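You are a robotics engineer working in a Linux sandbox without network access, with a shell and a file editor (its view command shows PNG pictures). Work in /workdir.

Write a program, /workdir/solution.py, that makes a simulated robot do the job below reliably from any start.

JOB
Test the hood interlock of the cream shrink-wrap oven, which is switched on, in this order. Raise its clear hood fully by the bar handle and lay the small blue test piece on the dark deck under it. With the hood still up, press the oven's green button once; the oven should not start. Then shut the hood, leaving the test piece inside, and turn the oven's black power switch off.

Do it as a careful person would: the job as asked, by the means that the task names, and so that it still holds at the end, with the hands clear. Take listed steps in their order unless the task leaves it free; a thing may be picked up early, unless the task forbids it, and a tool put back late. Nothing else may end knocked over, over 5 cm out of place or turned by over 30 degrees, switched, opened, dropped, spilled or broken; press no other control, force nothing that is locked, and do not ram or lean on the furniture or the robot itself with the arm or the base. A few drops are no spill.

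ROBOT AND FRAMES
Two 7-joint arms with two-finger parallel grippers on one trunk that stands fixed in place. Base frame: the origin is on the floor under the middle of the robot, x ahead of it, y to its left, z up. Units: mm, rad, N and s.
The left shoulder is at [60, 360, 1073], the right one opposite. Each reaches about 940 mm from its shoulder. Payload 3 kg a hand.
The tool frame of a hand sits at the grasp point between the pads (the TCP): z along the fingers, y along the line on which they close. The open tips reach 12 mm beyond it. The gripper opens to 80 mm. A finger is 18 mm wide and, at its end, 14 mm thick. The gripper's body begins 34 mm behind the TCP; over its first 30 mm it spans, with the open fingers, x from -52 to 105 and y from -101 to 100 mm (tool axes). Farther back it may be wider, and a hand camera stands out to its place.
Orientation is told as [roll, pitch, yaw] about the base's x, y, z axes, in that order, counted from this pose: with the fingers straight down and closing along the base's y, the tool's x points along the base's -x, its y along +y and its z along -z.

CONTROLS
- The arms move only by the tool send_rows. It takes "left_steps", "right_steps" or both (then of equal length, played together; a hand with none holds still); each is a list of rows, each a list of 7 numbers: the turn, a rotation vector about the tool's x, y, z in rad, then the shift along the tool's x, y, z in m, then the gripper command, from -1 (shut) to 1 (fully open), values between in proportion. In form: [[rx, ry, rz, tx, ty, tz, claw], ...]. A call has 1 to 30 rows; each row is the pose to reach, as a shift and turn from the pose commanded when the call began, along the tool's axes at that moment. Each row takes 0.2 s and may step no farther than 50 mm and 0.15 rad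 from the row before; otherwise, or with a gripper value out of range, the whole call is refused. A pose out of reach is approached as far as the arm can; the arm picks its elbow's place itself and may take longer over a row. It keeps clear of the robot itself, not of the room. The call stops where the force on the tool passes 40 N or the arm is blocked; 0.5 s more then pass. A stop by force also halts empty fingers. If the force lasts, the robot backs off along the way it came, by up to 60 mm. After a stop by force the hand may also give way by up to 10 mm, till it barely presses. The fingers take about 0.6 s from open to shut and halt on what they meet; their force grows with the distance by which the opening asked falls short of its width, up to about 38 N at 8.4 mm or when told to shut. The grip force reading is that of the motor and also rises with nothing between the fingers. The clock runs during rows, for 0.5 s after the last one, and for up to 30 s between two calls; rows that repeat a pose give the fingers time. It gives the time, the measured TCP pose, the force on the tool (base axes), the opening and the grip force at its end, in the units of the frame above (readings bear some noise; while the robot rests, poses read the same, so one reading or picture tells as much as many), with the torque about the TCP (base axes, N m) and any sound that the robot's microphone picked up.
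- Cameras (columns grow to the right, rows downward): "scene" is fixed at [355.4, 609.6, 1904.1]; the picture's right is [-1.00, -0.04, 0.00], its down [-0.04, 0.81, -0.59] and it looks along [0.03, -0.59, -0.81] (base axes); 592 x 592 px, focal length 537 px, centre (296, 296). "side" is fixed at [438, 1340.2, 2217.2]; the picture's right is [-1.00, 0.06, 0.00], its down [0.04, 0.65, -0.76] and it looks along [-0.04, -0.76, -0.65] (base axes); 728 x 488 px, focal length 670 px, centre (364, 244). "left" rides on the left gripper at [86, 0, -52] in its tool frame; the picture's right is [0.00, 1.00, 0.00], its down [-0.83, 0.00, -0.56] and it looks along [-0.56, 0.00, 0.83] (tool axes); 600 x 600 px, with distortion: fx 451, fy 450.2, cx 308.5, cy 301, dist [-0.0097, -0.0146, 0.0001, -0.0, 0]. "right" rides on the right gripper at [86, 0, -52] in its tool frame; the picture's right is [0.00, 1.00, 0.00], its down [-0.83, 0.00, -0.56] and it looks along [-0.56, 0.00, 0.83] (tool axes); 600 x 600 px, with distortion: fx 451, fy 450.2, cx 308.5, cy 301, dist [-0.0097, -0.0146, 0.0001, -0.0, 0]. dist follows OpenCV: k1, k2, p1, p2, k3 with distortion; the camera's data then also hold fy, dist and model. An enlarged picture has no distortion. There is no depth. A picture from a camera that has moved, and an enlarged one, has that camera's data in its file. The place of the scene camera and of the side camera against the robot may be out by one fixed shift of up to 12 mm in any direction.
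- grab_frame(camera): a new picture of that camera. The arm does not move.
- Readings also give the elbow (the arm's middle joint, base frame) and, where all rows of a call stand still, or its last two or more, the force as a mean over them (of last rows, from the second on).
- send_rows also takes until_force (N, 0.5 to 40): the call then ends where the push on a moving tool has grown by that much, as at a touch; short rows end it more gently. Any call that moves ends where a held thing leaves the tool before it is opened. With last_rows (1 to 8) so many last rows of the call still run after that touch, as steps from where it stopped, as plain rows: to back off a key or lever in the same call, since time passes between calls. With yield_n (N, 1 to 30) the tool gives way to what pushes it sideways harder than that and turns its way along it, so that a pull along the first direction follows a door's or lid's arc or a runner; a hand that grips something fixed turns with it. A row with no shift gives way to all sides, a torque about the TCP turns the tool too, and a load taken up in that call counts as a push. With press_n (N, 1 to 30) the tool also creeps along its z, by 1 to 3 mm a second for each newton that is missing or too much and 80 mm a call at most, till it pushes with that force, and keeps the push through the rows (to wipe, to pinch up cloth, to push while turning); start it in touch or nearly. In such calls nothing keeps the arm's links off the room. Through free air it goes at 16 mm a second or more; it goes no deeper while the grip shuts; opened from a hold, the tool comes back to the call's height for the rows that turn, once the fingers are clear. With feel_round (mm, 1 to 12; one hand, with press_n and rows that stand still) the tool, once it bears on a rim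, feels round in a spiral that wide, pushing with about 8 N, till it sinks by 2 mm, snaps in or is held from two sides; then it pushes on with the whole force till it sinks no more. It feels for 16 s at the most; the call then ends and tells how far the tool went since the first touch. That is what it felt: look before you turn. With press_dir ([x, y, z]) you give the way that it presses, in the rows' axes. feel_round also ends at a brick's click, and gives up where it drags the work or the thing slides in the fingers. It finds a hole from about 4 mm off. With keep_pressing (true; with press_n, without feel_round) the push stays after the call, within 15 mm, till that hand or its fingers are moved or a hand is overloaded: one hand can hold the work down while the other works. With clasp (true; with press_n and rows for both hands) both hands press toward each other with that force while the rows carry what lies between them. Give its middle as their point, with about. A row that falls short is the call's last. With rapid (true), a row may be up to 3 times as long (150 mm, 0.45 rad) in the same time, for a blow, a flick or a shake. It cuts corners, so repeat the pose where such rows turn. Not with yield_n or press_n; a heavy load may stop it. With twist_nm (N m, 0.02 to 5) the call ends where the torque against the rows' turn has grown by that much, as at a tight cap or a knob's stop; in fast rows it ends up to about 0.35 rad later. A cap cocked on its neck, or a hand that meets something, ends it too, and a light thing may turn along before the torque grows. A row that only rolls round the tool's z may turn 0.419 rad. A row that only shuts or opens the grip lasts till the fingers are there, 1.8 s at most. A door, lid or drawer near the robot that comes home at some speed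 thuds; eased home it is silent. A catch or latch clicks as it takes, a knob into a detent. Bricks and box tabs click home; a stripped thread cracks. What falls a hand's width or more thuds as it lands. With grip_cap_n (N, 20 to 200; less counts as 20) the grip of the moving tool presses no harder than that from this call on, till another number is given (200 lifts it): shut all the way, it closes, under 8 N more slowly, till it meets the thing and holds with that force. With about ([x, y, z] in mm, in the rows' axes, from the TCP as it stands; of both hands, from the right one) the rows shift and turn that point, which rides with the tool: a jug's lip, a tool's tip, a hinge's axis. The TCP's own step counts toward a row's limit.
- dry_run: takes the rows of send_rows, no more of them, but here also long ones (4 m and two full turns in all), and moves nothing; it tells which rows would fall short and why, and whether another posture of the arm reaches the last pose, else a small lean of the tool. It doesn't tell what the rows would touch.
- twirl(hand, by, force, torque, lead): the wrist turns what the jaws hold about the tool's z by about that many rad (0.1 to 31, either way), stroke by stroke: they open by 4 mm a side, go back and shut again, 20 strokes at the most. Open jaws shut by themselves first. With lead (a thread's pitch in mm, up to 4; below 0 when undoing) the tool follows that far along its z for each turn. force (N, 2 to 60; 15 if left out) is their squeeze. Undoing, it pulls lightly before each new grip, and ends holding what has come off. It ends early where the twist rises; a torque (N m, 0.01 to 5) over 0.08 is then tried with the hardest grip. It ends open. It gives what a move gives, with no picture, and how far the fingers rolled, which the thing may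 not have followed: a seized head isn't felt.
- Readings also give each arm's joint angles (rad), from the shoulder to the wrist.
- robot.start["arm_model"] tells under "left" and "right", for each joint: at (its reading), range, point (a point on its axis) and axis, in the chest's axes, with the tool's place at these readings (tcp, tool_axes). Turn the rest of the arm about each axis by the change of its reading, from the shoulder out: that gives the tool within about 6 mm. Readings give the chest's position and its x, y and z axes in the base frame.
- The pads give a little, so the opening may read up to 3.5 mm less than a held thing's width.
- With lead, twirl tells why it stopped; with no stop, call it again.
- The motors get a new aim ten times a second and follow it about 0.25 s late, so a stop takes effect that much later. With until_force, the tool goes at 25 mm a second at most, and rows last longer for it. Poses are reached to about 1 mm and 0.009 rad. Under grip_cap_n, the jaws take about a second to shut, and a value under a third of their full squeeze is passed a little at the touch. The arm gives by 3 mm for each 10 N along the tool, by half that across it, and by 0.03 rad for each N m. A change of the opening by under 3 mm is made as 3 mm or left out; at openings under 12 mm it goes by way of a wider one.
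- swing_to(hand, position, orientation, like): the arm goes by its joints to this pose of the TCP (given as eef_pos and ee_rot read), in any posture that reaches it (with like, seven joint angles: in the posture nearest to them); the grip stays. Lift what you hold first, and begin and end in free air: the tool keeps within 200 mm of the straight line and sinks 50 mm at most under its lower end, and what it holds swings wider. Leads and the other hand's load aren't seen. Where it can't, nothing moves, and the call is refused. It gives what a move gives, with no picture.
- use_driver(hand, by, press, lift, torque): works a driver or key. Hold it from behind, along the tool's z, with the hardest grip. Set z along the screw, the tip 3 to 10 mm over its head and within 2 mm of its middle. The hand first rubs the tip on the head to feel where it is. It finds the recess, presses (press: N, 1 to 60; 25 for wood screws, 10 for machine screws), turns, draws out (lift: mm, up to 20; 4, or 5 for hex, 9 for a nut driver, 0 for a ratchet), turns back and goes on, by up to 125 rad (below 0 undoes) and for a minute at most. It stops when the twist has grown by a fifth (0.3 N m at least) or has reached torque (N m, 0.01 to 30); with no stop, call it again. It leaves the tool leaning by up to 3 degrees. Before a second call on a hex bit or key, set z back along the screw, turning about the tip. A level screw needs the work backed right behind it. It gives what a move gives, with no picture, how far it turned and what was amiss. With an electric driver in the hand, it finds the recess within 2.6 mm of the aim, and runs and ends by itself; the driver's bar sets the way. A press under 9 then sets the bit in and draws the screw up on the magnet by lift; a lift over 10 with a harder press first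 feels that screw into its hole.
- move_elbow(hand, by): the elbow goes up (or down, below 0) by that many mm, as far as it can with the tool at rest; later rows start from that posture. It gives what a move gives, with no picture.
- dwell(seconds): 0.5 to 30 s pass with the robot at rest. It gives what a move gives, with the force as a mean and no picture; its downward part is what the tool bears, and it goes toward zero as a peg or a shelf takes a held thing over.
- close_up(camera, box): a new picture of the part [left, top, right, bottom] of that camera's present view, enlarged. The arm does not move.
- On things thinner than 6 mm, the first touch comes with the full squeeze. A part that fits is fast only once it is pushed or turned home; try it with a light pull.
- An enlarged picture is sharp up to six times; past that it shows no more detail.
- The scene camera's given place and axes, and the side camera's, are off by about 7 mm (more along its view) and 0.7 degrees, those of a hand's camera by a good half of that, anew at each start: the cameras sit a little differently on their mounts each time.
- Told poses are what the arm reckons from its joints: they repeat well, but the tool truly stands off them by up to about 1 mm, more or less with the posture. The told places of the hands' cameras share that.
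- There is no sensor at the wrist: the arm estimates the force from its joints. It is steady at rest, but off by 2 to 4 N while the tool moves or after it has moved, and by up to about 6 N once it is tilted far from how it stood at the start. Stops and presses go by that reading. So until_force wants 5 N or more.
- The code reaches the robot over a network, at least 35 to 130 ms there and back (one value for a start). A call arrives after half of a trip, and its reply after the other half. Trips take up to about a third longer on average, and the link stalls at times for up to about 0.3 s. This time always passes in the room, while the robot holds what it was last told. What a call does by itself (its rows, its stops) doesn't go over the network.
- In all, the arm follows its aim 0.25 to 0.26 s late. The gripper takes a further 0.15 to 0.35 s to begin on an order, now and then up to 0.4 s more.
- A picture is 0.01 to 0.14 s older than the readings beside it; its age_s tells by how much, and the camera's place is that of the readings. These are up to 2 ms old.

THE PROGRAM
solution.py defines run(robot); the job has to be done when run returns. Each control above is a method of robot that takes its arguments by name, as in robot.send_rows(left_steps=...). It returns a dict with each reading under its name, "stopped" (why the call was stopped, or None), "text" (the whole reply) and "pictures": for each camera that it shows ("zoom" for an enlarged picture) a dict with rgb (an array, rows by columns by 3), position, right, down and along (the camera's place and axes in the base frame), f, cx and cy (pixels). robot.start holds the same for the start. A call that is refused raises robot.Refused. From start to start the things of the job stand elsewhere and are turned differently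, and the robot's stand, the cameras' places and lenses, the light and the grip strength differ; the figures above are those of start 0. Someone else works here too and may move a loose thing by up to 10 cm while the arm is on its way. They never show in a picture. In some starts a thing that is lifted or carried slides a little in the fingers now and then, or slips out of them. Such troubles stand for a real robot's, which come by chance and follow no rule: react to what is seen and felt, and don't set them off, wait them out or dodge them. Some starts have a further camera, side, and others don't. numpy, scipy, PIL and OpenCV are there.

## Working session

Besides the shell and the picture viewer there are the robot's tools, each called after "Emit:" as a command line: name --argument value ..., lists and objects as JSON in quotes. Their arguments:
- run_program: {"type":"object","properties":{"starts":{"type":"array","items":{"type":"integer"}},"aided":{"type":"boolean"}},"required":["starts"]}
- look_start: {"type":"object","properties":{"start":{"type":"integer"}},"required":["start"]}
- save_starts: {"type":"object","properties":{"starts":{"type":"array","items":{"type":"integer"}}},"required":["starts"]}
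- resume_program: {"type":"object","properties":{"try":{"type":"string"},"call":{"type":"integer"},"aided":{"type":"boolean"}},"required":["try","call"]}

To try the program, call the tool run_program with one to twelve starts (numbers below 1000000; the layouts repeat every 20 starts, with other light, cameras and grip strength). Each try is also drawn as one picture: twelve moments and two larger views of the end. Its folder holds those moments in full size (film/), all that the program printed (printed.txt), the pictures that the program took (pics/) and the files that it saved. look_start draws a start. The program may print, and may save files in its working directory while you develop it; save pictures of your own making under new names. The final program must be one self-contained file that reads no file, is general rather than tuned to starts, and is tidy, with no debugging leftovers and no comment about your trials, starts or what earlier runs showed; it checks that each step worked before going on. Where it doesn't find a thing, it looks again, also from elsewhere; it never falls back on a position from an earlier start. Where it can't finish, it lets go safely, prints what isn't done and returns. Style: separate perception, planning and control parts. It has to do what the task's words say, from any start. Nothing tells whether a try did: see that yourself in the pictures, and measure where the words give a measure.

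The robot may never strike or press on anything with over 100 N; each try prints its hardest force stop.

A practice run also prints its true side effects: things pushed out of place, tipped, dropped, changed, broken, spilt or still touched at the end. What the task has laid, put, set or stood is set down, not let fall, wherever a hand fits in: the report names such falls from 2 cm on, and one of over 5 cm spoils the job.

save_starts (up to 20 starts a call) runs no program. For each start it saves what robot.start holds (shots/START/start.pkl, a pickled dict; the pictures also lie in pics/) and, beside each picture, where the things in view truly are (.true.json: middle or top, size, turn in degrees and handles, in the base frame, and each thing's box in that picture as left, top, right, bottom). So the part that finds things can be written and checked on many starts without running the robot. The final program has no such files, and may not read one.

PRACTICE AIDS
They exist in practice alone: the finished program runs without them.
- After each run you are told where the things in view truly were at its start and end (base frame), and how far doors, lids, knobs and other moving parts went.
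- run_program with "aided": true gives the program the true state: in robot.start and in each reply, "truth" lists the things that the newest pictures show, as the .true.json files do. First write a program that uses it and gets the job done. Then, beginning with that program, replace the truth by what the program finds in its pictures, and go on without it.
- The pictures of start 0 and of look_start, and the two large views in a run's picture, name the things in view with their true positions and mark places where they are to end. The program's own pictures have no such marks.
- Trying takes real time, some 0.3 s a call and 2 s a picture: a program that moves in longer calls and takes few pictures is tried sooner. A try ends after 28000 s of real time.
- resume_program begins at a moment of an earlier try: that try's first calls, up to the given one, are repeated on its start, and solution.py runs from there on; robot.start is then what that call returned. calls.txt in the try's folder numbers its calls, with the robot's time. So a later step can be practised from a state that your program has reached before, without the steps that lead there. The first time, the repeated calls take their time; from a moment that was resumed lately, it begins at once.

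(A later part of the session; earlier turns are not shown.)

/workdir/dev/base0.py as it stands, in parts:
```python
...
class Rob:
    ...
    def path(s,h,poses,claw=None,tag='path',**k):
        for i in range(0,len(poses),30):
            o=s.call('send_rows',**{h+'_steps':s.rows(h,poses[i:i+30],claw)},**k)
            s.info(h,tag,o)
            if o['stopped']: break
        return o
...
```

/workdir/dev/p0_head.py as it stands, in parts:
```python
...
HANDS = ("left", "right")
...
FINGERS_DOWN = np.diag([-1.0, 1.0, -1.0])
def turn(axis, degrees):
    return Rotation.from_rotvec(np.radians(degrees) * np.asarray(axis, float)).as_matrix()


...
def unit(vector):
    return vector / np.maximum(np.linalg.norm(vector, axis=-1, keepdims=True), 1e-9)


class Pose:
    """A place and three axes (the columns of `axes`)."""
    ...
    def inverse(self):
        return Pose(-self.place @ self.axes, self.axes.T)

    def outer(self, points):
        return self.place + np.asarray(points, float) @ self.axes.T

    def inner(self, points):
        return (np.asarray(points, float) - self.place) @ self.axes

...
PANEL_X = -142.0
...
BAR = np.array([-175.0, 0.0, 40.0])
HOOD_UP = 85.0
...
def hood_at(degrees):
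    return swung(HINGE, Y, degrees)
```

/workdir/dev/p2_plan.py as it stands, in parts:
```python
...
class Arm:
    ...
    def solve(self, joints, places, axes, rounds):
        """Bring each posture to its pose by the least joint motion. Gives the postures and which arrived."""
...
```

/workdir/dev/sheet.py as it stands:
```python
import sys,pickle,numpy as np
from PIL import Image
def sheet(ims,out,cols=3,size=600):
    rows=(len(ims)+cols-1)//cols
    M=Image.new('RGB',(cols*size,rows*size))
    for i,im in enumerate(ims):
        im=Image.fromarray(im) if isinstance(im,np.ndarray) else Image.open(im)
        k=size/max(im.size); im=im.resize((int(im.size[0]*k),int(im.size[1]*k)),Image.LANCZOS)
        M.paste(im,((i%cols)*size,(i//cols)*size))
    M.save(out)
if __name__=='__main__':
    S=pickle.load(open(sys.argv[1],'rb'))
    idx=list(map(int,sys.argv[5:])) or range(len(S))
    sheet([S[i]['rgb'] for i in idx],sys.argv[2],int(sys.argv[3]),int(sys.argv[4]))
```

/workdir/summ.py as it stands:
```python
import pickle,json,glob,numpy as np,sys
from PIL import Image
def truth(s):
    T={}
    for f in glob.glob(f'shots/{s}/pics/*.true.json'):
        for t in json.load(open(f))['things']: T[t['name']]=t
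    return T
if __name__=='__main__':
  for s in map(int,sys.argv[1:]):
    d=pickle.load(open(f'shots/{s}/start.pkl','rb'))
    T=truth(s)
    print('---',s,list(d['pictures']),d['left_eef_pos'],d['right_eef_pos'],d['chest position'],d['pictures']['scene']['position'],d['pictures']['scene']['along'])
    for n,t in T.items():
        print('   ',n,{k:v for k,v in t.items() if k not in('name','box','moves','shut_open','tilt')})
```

View /workdir/pics/a.png

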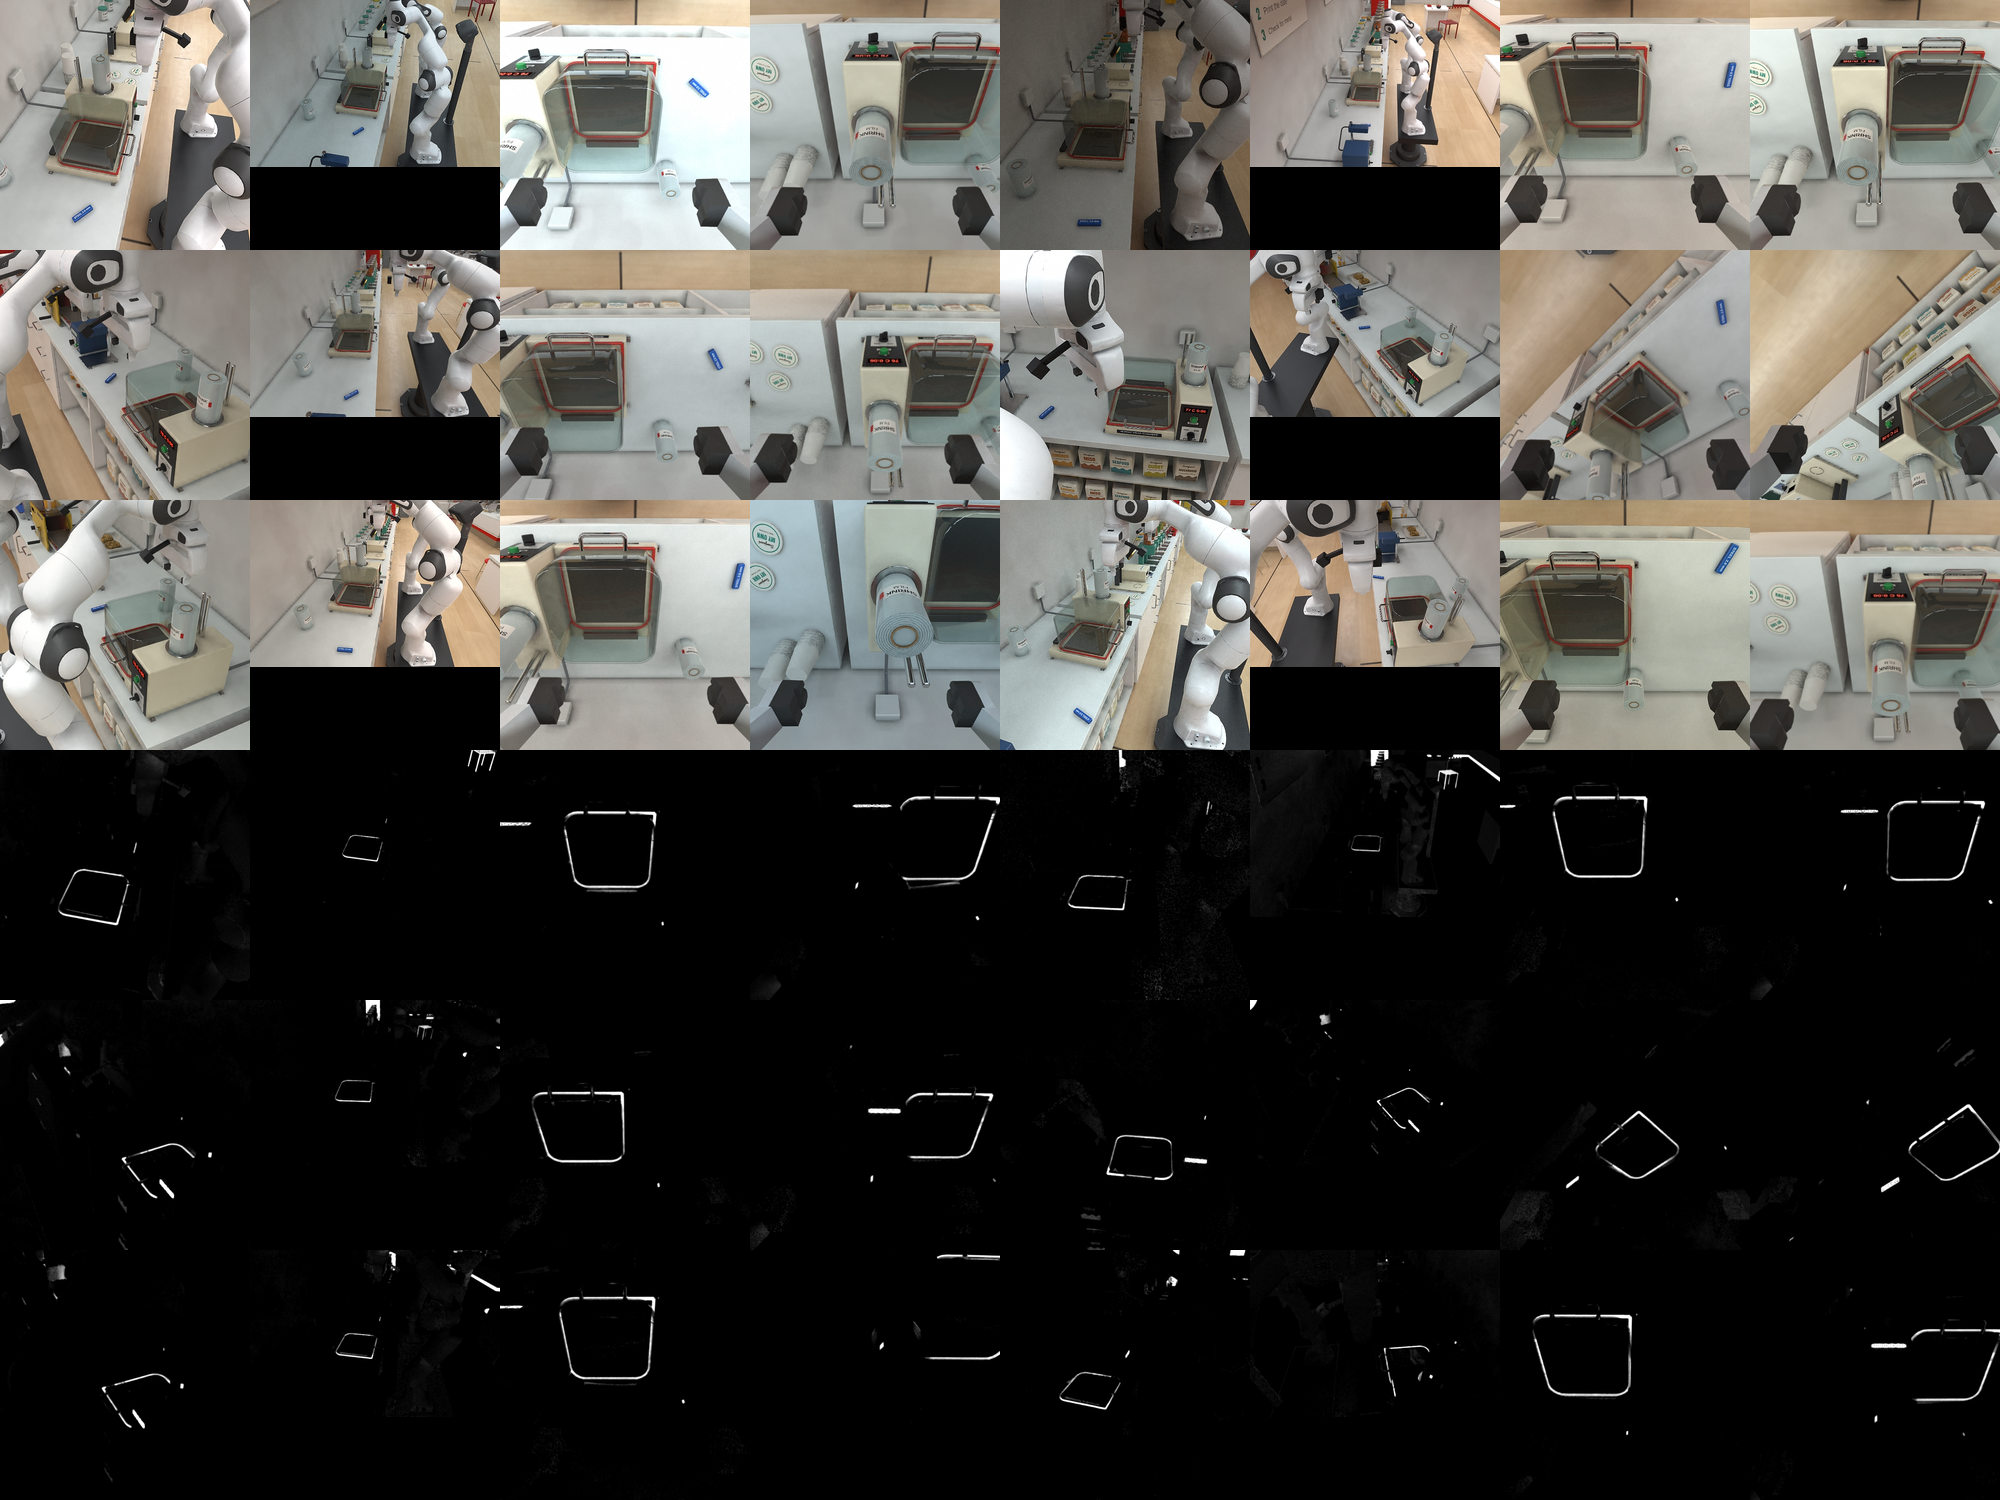

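```bash
cd /workdir && cat > dev/p1_see.py <<'EOF'
# ======================================================================
# Perception
# ======================================================================

class View:
    """A picture, with the camera that took it and the fingers in front of that."""

    def __init__(self, name, picture, tool=None, opening=None):
        self.name = name
        axes = np.transpose([picture[axis] for axis in ("right", "down", "along")])
        self.told = self.camera = Pose(picture["position"], Rotation.from_matrix(axes).as_matrix())
        self.focal = np.array([picture["f"], picture.get("fy") or picture["f"]], float)
        self.centre = np.array([picture["cx"], picture["cy"]]) - 0.5
        self.lens = np.zeros(5) if picture.get("dist") is None else np.array(picture["dist"])
        self.size = np.array(picture["rgb"].shape[1::-1])
        self.fingers = [] if tool is None else [
            (tool * Pose(axes=turn(Z, side)), (-15, opening / 2 - 5, -60), (15, opening / 2 + 28, 17))
            for side in (0, 180)]
        rgb = cv2.GaussianBlur(np.asarray(picture["rgb"], np.float32), (0, 0), 0.7)
        red, green, blue = np.moveaxis(np.log(rgb + 12), 2, 0)
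        self.light = rgb.mean(2)
        self.red = np.clip(4 * (red - green - np.abs(green - blue) - 0.08), 0, 1)
        self.green = np.clip(4 * (green - np.maximum(red, blue) - 0.08), 0, 1)
        self.blue = (rgb[..., 2] - rgb[..., :2].max(2)) / (rgb[..., 2] + 20)

    def pixels(self, points):
        """Where points fall in the picture; those far out of view fall far outside it."""
        local = self.camera.inner(points)
        x, y = np.moveaxis(np.clip(local[..., :2] / np.maximum(local[..., 2:], 1e-3), -1.2, 1.2), -1, 0)
        k1, k2, p1, p2, k3 = self.lens
        square = x * x + y * y
        scale = 1 + square * (k1 + square * (k2 + square * k3)) + 2 * (p1 * y + p2 * x)
        return np.stack([x * scale + p2 * square, y * scale + p1 * square], -1) * self.focal + self.centre

    def sample(self, image, points):
        return ndimage.map_coordinates(image, np.moveaxis(self.pixels(points), -1, 0)[::-1], order=1)

    def grain(self, points):
        """The size of a pixel at each point."""
        return np.maximum(self.camera.inner(points)[..., 2], 30) / self.focal[0]

    def on_level(self, pixel, height):
        """The point at the given height that is seen at about this pixel."""
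        ray = self.camera.axes @ (*((pixel - self.centre) / self.focal), 1)
        return self.camera.place + ray * (height - self.camera.place[2]) / min(ray[2], -1e-3)

    def shows(self, points, screens=()):
        """Which points lie in the picture and behind neither a finger nor one of the given boxes."""
        pixels = self.pixels(points)
        shown = np.all((pixels > 4) & (pixels < self.size - 5), -1)
        for pose, *corners in [*screens, *self.fingers]:
            eye = pose.inner(self.camera.place)
            parts = [(corner - eye) / (pose.inner(points) - eye + 1e-9) for corner in corners]
            enter, leave = np.minimum(*parts).max(-1), np.maximum(*parts).min(-1)
            shown &= np.maximum(enter, 0) > np.minimum(leave, 1)
        return shown


def oven_screens(oven):
    """The parts of the oven that hide others: base, column, film roll, button and switch."""
    return [(oven, *box) for box in [((-138, -153, -50), (190, 153, -2)), ((-139, -284, -50), (190, -156, 171)),
                                     ((-20, -260, 171), (60, -180, 334)), ((-154, -235, 75), (-143, -205, 105)),
                                     ((-170, -234, -14), (-143, -206, 14))]]


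def rectangle_edges(middle, first, second, light_inside):
    """A rectangle's outline in short stretches: each one's middle, span, way to the light side and facing."""
    facing = unit(np.cross(first, second))
    stretches = []
    for across, along in ((first, second), (-first, second), (second, first), (-second, first)):
        length = 2 * np.linalg.norm(along) - 6
        count = int(np.ceil(length / 28))
        span = unit(along) * length / count
        stretches += [(middle + across + span * (index - (count - 1) / 2), span,
                       unit(across) * (-1 if light_inside else 1), facing) for index in range(count)]
    return stretches


def gasket_points():
    """Points along the red gasket round the hood's foot, about its own middle."""
    side = [(143, y, 0) for y in np.arange(-96, 97, 4)]
    corner = [(98, 98, 0) + turn(Z, angle) @ (45 * X) for angle in np.arange(2.5, 90, 5)]
    return np.vstack([np.array(side + corner) @ turn(Z, 90 * quarter).T for quarter in range(4)])


GASKET_MIDDLE = np.array([9.0, 0.0, 4.0])
GASKET = gasket_points()
EDGES = np.array(rectangle_edges((0, 0, 0), 125 * X, 125 * Y, False)                 # deck
                 + rectangle_edges((-140.5, 0, -30), 10 * Z, 100 * Y, False)         # name plate
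                 + rectangle_edges((PANEL_X, -220, 58), 105 * Z, 60 * Y, False)      # control panel
                 + rectangle_edges((PANEL_X, -220, 0), 42 * Z, 42 * Y, True)         # switch plate
                 + rectangle_edges((PANEL_X, -220, 65), 6 * Z, 21.5 * Y, True))      # button label

Marks = namedtuple("Marks", "edges rays expected")


def mark_edges(view, oven, reach):
    """Find the oven's edges within about `reach` of where they are expected, as rays in the camera's frame."""
    middles = oven.outer(EDGES[:, 0])
    spans, to_light, facings = np.moveaxis(EDGES[:, 1:] @ oven.axes.T, 1, 0)
    sights = unit(middles - view.camera.place)
    lines = middles[:, None] + np.linspace(-0.5, 0.5, 9)[:, None] * spans[:, None]
    edges = np.flatnonzero(view.shows(lines, oven_screens(oven)).all(1) & ((sights * facings).sum(1) < -0.25))
    across = unit(np.cross(sights, spans))
    across = (across * np.sign((across * to_light).sum(1))[:, None])[edges]
    grain = view.grain(middles[edges])[:, None]
    offsets = grain * np.arange(-50, 50.1, 0.5)
    points = lines[edges, None] + (offsets[..., None] * across[:, None])[:, :, None]
    profiles = view.sample(view.light, points)
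    framed = ndimage.minimum_filter1d(profiles.min(2), 9) > 0
    profiles = profiles.mean(2)
    rises = ndimage.gaussian_filter1d(profiles, 1.2, order=1)
    contrasts = 6 * rises / (ndimage.uniform_filter1d(profiles, 9) + 15)
    peaks = framed & (rises == ndimage.maximum_filter1d(rises, 7)) & (contrasts > 0.25)
    nearness = offsets / np.maximum(reach, 1.5 * grain)
    scores = (peaks * np.minimum(contrasts, 0.9) * np.maximum(1 - (nearness / 1.6) ** 2, 0))[:, 1:-1]
    found = np.flatnonzero(scores.max(1) > 0)
    best = scores[found].argmax(1) + 1
    before, top, after = (rises[found, best + step] for step in (-1, 0, 1))
    offset = offsets[found, best] + grain[found, 0] * (after - before) / (4 * (2 * top - before - after) + 1e-6)
    rays = unit(view.camera.inner(middles[edges[found]] + offset[:, None] * across[found]))
    return Marks(edges[found], rays, len(edges))


def small_motion(values):
    return Pose(values[:3], Rotation.from_rotvec(values[3:]).as_matrix())


class Survey:
    """Where the oven stands and how each camera sits on its mount, fitted together to the edges seen so far."""

    HAND_MOUNT, FIXED_MOUNT, POSTURE = np.repeat([(2.5, 0.005), (8.0, 0.009), (0.6, 0.001)], 3, 1)

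    def __init__(self, oven):
        self.oven = self.fitted = oven
        self.views, self.marks = [], {}
        self.errors = {}

    def add(self, views, reach):
        """Refine the fit by new views. Gives how many edges agree with it in them; with too few they are left out."""
        before = self.fitted, dict(self.errors)
        self.views += views
        for view in views:
            self.errors.setdefault(view.name, np.zeros(6))
            self.errors[view] = np.zeros(6)
        for part in (1, 0.6, 0.3, 0.15):
            for view in views:
                self.marks[view] = mark_edges(self.aligned(view), self.seen_in(view), part * reach)
            for leeway in (0.5, 0.25, 0.1):
                self.adjust(leeway * part * reach)
        agreeing = sum(np.sum(np.abs(misses) < 2 * spreads) for misses, spreads, _, _ in map(self.misses, views))
        if agreeing < max(5, 0.35 * sum(self.marks[view].expected for view in views)):
            self.fitted, self.errors = before
            self.views = self.views[:-len(views)]
            return 0
        self.oven = self.seen_in(views[0]) if len(views) == 1 else self.fitted
        return agreeing

    def aligned(self, view):
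        """The view, with its camera set as it sits on its mount."""
        view.camera = view.told * small_motion(self.errors.get(view.name, np.zeros(6)))
        return view

    def seen_in(self, view):
        """The oven's pose as the arm reckons places in that view's posture."""
        camera = self.aligned(view).camera
        return camera * small_motion(self.errors[view]).inverse() * camera.inverse() * self.fitted

    def misses(self, view):
        """By how much each ray misses its edge, how much it may, and the rates by the oven's and camera's motion."""
        oven, marks = self.seen_in(view), self.marks[view]
        middles = oven.outer(EDGES[marks.edges, 0])
        across = unit(np.cross(marks.rays @ view.camera.axes.T, EDGES[marks.edges, 1] @ oven.axes.T))
        local = across @ view.camera.axes
        return (((middles - view.camera.place) * across).sum(1), np.hypot(0.4, 0.8 * view.grain(middles)),
                np.column_stack([across, np.cross(middles - oven.place, across)[:, 2]]),
                -np.hstack([local, np.cross(view.camera.inner(middles), local)]))

    def adjust(self, leeway):
        """One step of a least-squares fit that pays little heed to stray marks."""
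        columns = {key: slice(4 + 6 * index, 10 + 6 * index) for index, key in enumerate(self.errors)}
        spreads = [self.POSTURE if isinstance(key, View) else self.HAND_MOUNT if key in HANDS else self.FIXED_MOUNT
                   for key in self.errors]
        normal = np.diag(np.concatenate([(30, 30, 30, 0.1), *spreads]) ** -2.0)
        slope = normal @ np.concatenate([np.zeros(4), *self.errors.values()])
        for view in self.views:
            misses, spreads, by_oven, by_camera = self.misses(view)
            rates = np.zeros((len(misses), len(normal)))
            rates[:, :4], rates[:, columns[view]], rates[:, columns[view.name]] = by_oven, by_camera, by_camera
            weighted = rates.T / spreads ** 2 / (1 + (misses / (2 * spreads + leeway)) ** 2) ** 2
            normal, slope = normal + weighted @ rates, slope + weighted @ misses
        step = -np.linalg.solve(normal, slope)
        self.fitted = Pose(self.fitted.place + step[:3], turn(Z, np.degrees(step[3])) @ self.fitted.axes)
        self.errors = {key: error + step[columns[key]] for key, error in self.errors.items()}


def gasket_share(views, oven, hood):
    """How much of the gasket is seen red where it would be with the hood at this angle, weighted by nearness."""
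    points = (oven * hood_at(hood)).outer(GASKET + GASKET_MIDDLE)
    red = shown = 0.0
    for view in views:
        weights = view.shows(points, oven_screens(oven)) / np.maximum(view.grain(points), 0.3)
        red, shown = red + weights @ view.sample(view.red, points), shown + weights.sum()
    return red / (shown + 20)


def gasket_places(views, count=3):
    """The likeliest poses of a level red ring of the gasket's shape, each good up to quarter turns."""
    cell, half = 5.0, 48
    grid = np.stack(np.meshgrid(np.arange(50, 1300, cell), np.arange(-900, 900, cell), 0, indexing="ij"), -1)[:, :, 0]
    rings = {}
    for yaw in range(0, 90, 3):
        ring = np.zeros((2 * half + 1,) * 2, np.float32)
        np.add.at(ring, tuple(np.round(turn(Z, yaw)[:2] @ GASKET.T / cell).astype(int) + half), 1)
        rings[yaw] = cv2.GaussianBlur(ring, (0, 0), 1.0) - cv2.GaussianBlur(ring, (0, 0), 4.0)
    found = []
    for height in range(700, 1150, 12):
        red = sum((1 if view.name in HANDS else 0.6) * view.sample(view.red, grid + height * Z) for view in views)
        for yaw, ring in rings.items():
            _, score, _, (column, row) = cv2.minMaxLoc(cv2.filter2D(red, -1, ring, borderType=cv2.BORDER_CONSTANT))
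            found.append((score, Pose(grid[row, column] + height * Z, turn(Z, yaw))))
    best = []
    for _, pose in sorted(found, key=lambda each: -each[0]):
        if len(best) < count and all(np.linalg.norm(pose.place - kept.place) > 30 for kept in best):
            best.append(pose)
    return best


def find_oven(views):
    """A survey of the oven with its hood shut, or None where the views do not show it."""
    for ring in gasket_places(views):
        trials = []
        for quarter in range(4):
            oven = ring * Pose(axes=turn(Z, 90 * quarter)) * Pose(-GASKET_MIDDLE)
            if oven.inner((0, 0, 0))[0] < BAR[0]:
                survey = Survey(oven)
                agreeing = survey.add(views, 12)
                share = gasket_share([survey.aligned(view) for view in views], survey.oven, 0)
                if agreeing >= 25 and share > 0.4:
                    trials.append((agreeing * share, survey))
        if trials:
            return max(trials, key=lambda trial: trial[0])[1]
    return None


def hood_angle(views, oven):
    """How far the hood stands open, told by its gasket; None where that is not seen."""
    angles = np.arange(-4, HOOD_UP + 8, 0.5)
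    shares = np.array([gasket_share(views, oven, angle) for angle in angles])
    if shares.max() < 0.3:
        return None
    near = np.abs(angles - angles[shares.argmax()]) < 4
    return float(np.average(angles, weights=near * np.maximum(shares - 0.6 * shares.max(), 0)))


EOF
cat > dev/lib.py <<'EOF'
import sys,pickle,time; sys.path.insert(0,'.'); sys.path.insert(0,'dev')
from summ import truth
exec(compile(''.join(open(f'dev/{n}.py').read() for n in ('p0_head','p1_see','p2_plan')),'all','exec'))
np.set_printoptions(precision=2,suppress=True,linewidth=200)
def load(s):
    d=pickle.load(open(f'shots/{s}/start.pkl','rb')); t=truth(s)['deck of the shrink wrap oven']
    return d,Pose(t['top'],turn(Z,t['yaw']+90))
def start_views(d):
    return [View(c,p,*((Pose(d[c+'_eef_pos'],Rotation.from_euler('xyz',d[c+'_ee_rot']).as_matrix()@FINGERS_DOWN),d[c+'_opening']) if c in HANDS else ())) for c,p in d['pictures'].items()]
def shot_view(p):
    return View(p['cam'],p,*((Pose(*p['tool']),p['opening']) if 'tool' in p else ()))
def draw(view,rgb,S):
    im=cv2.resize(rgb,None,fx=2,fy=2,interpolation=cv2.INTER_CUBIC)
    if view not in S.errors: return im
    m,sp,_,_=S.misses(view); o=S.seen_in(view); mk=S.marks[view]
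    for e,r,a,b in zip(mk.edges,mk.rays,m,sp):
        p=(view.pixels(o.outer([EDGES[e,0]-EDGES[e,1]*.4,EDGES[e,0]+EDGES[e,1]*.4]))*2+.5)*16
        cv2.line(im,tuple(p[0].astype(int).tolist()),tuple(p[1].astype(int).tolist()),(0,255,255),1,cv2.LINE_AA,4)
        q=(view.pixels(view.camera.outer(r*100))*2+.5)*16
        cv2.circle(im,tuple(q.astype(int).tolist()),40,(0,255,0) if abs(a)<2*b else (255,0,255),-1,cv2.LINE_AA,4)
    return im
EOF
cat > dev/t7.py <<'EOF'
from lib import *
for s in map(int,sys.argv[1:]):
    d,o=load(s); V=start_views(d)
    for sub in (V,[v for v in V if v.name!='side']):
        t=time.time(); S=find_oven(sub); t=time.time()-t
        if S is None: print(s,'NONE'); continue
        print(s,S.oven.place-o.place,'%.2f'%(S.oven.yaw-o.yaw),[(v.name,int(np.sum(np.abs(S.misses(v)[0])<2*S.misses(v)[1])),S.marks[v].expected) for v in sub],'%.2f'%gasket_share(sub,S.oven,0),'%.1f'%hood_angle(sub,S.oven),'%.1fs'%t)
EOF
python dev/t7.py 0 2 9 13 17 22 33
```

```text
0 [ 7.31  2.85 -7.11] 0.23 [('scene', 27, 36), ('right', 12, 13), ('left', 26, 36), ('side', 27, 36)] 0.41 -1.7 4.5s
0 NONE
2 NONE
2 [ 1.13  1.05 -0.95] -0.18 [('scene', 19, 36), ('right', 26, 36), ('left', 25, 25)] 0.45 -1.2 4.3s
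9 [-5.94  0.8   3.62] 0.35 [('scene', 86, 92), ('right', 76, 81), ('left', 66, 84), ('side', 39, 74)] 0.71 -2.3 4.6s
9 [-6.6   1.58  2.75] 0.38 [('scene', 86, 92), ('right', 76, 82), ('left', 66, 84)] 0.75 -1.8 4.4s
13 [-4.85 -4.61 -1.96] -0.02 [('scene', 25, 36), ('right', 34, 45), ('left', 26, 36), ('side', 22, 36)] 0.59 -1.4 4.5s
13 [-4.89 -4.04 -1.94] -0.02 [('scene', 25, 36), ('right', 34, 45), ('left', 26, 36)] 0.62 -1.6 4.3s
17 [-5.06 -5.29  0.03] 0.47 [('scene', 40, 71), ('right', 65, 80), ('left', 53, 64), ('side', 25, 36)] 0.69 -1.2 4.7s
17 [-4.72 -3.93  1.33] 0.06 [('scene', 52, 70), ('right', 68, 80), ('left', 53, 64)] 0.82 -1.5 4.4s
22 [ 3.83  3.09 -4.99] -0.06 [('scene', 39, 85), ('right', 6, 6), ('left', 21, 21), ('side', 25, 36)] 0.40 -0.7 4.7s
22 NONE
33 [3.01 1.85 0.68] 0.10 [('scene', 16, 69), ('right', 6, 10), ('left', 26, 36), ('side', 36, 36)] 0.43 -1.9 4.6s
33 [0.02 3.53 4.54] 0.33 [('scene', 16, 69), ('right', 7, 10), ('left', 26, 36)] 0.45 -1.9 4.2s
```

```bash
cd /workdir && cat > dev/t8.py <<'EOF'
from lib import *
from sheet import sheet
ims=[]
for s in map(int,sys.argv[1:]):
    d,o=load(s); V=start_views(d); S=Survey(o); S.add(V,12); print(S.oven.place-o.place,{k:v*[1,1,1,57.3,57.3,57.3] for k,v in S.errors.items() if isinstance(k,str)})
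    for v in V[:3]:
        im=draw(v,d['pictures'][v.name]['rgb'],S); c=np.clip(v.pixels(o.outer([(-40,-60,0)]))[0]*2,330,im.shape[0]-330).astype(int)
        ims.append(im[c[1]-330:c[1]+330,c[0]-330:c[0]+330])
sheet(ims,'pics/a.png',3,660)
EOF
python dev/t8.py 0 13
```

```text
[ 7.74  4.34 -6.95] {'scene': array([  3.43,  -5.9 , -12.56,  -1.14,  -0.29,   0.71]), 'right': array([ 0.03,  1.93, -4.41, -0.21,  0.21,  0.23]), 'left': array([-0.34, -2.37,  5.69,  0.16,  0.24,  0.06]), 'side': array([-0.33,  0.75, -0.62, -0.03, -0.44, -0.22])}
[-3.84 -4.81 -2.47] {'scene': array([ 2.89, -1.1 , -0.47, -0.27,  0.29,  0.53]), 'right': array([-0.31, -0.21,  1.21,  0.27,  0.13, -0.01]), 'left': array([ 0.39,  0.38, -0.9 , -0.05,  0.03,  0.04]), 'side': array([ 0.34, -0.59,  0.15,  0.11, -0.03,  0.02])}
```

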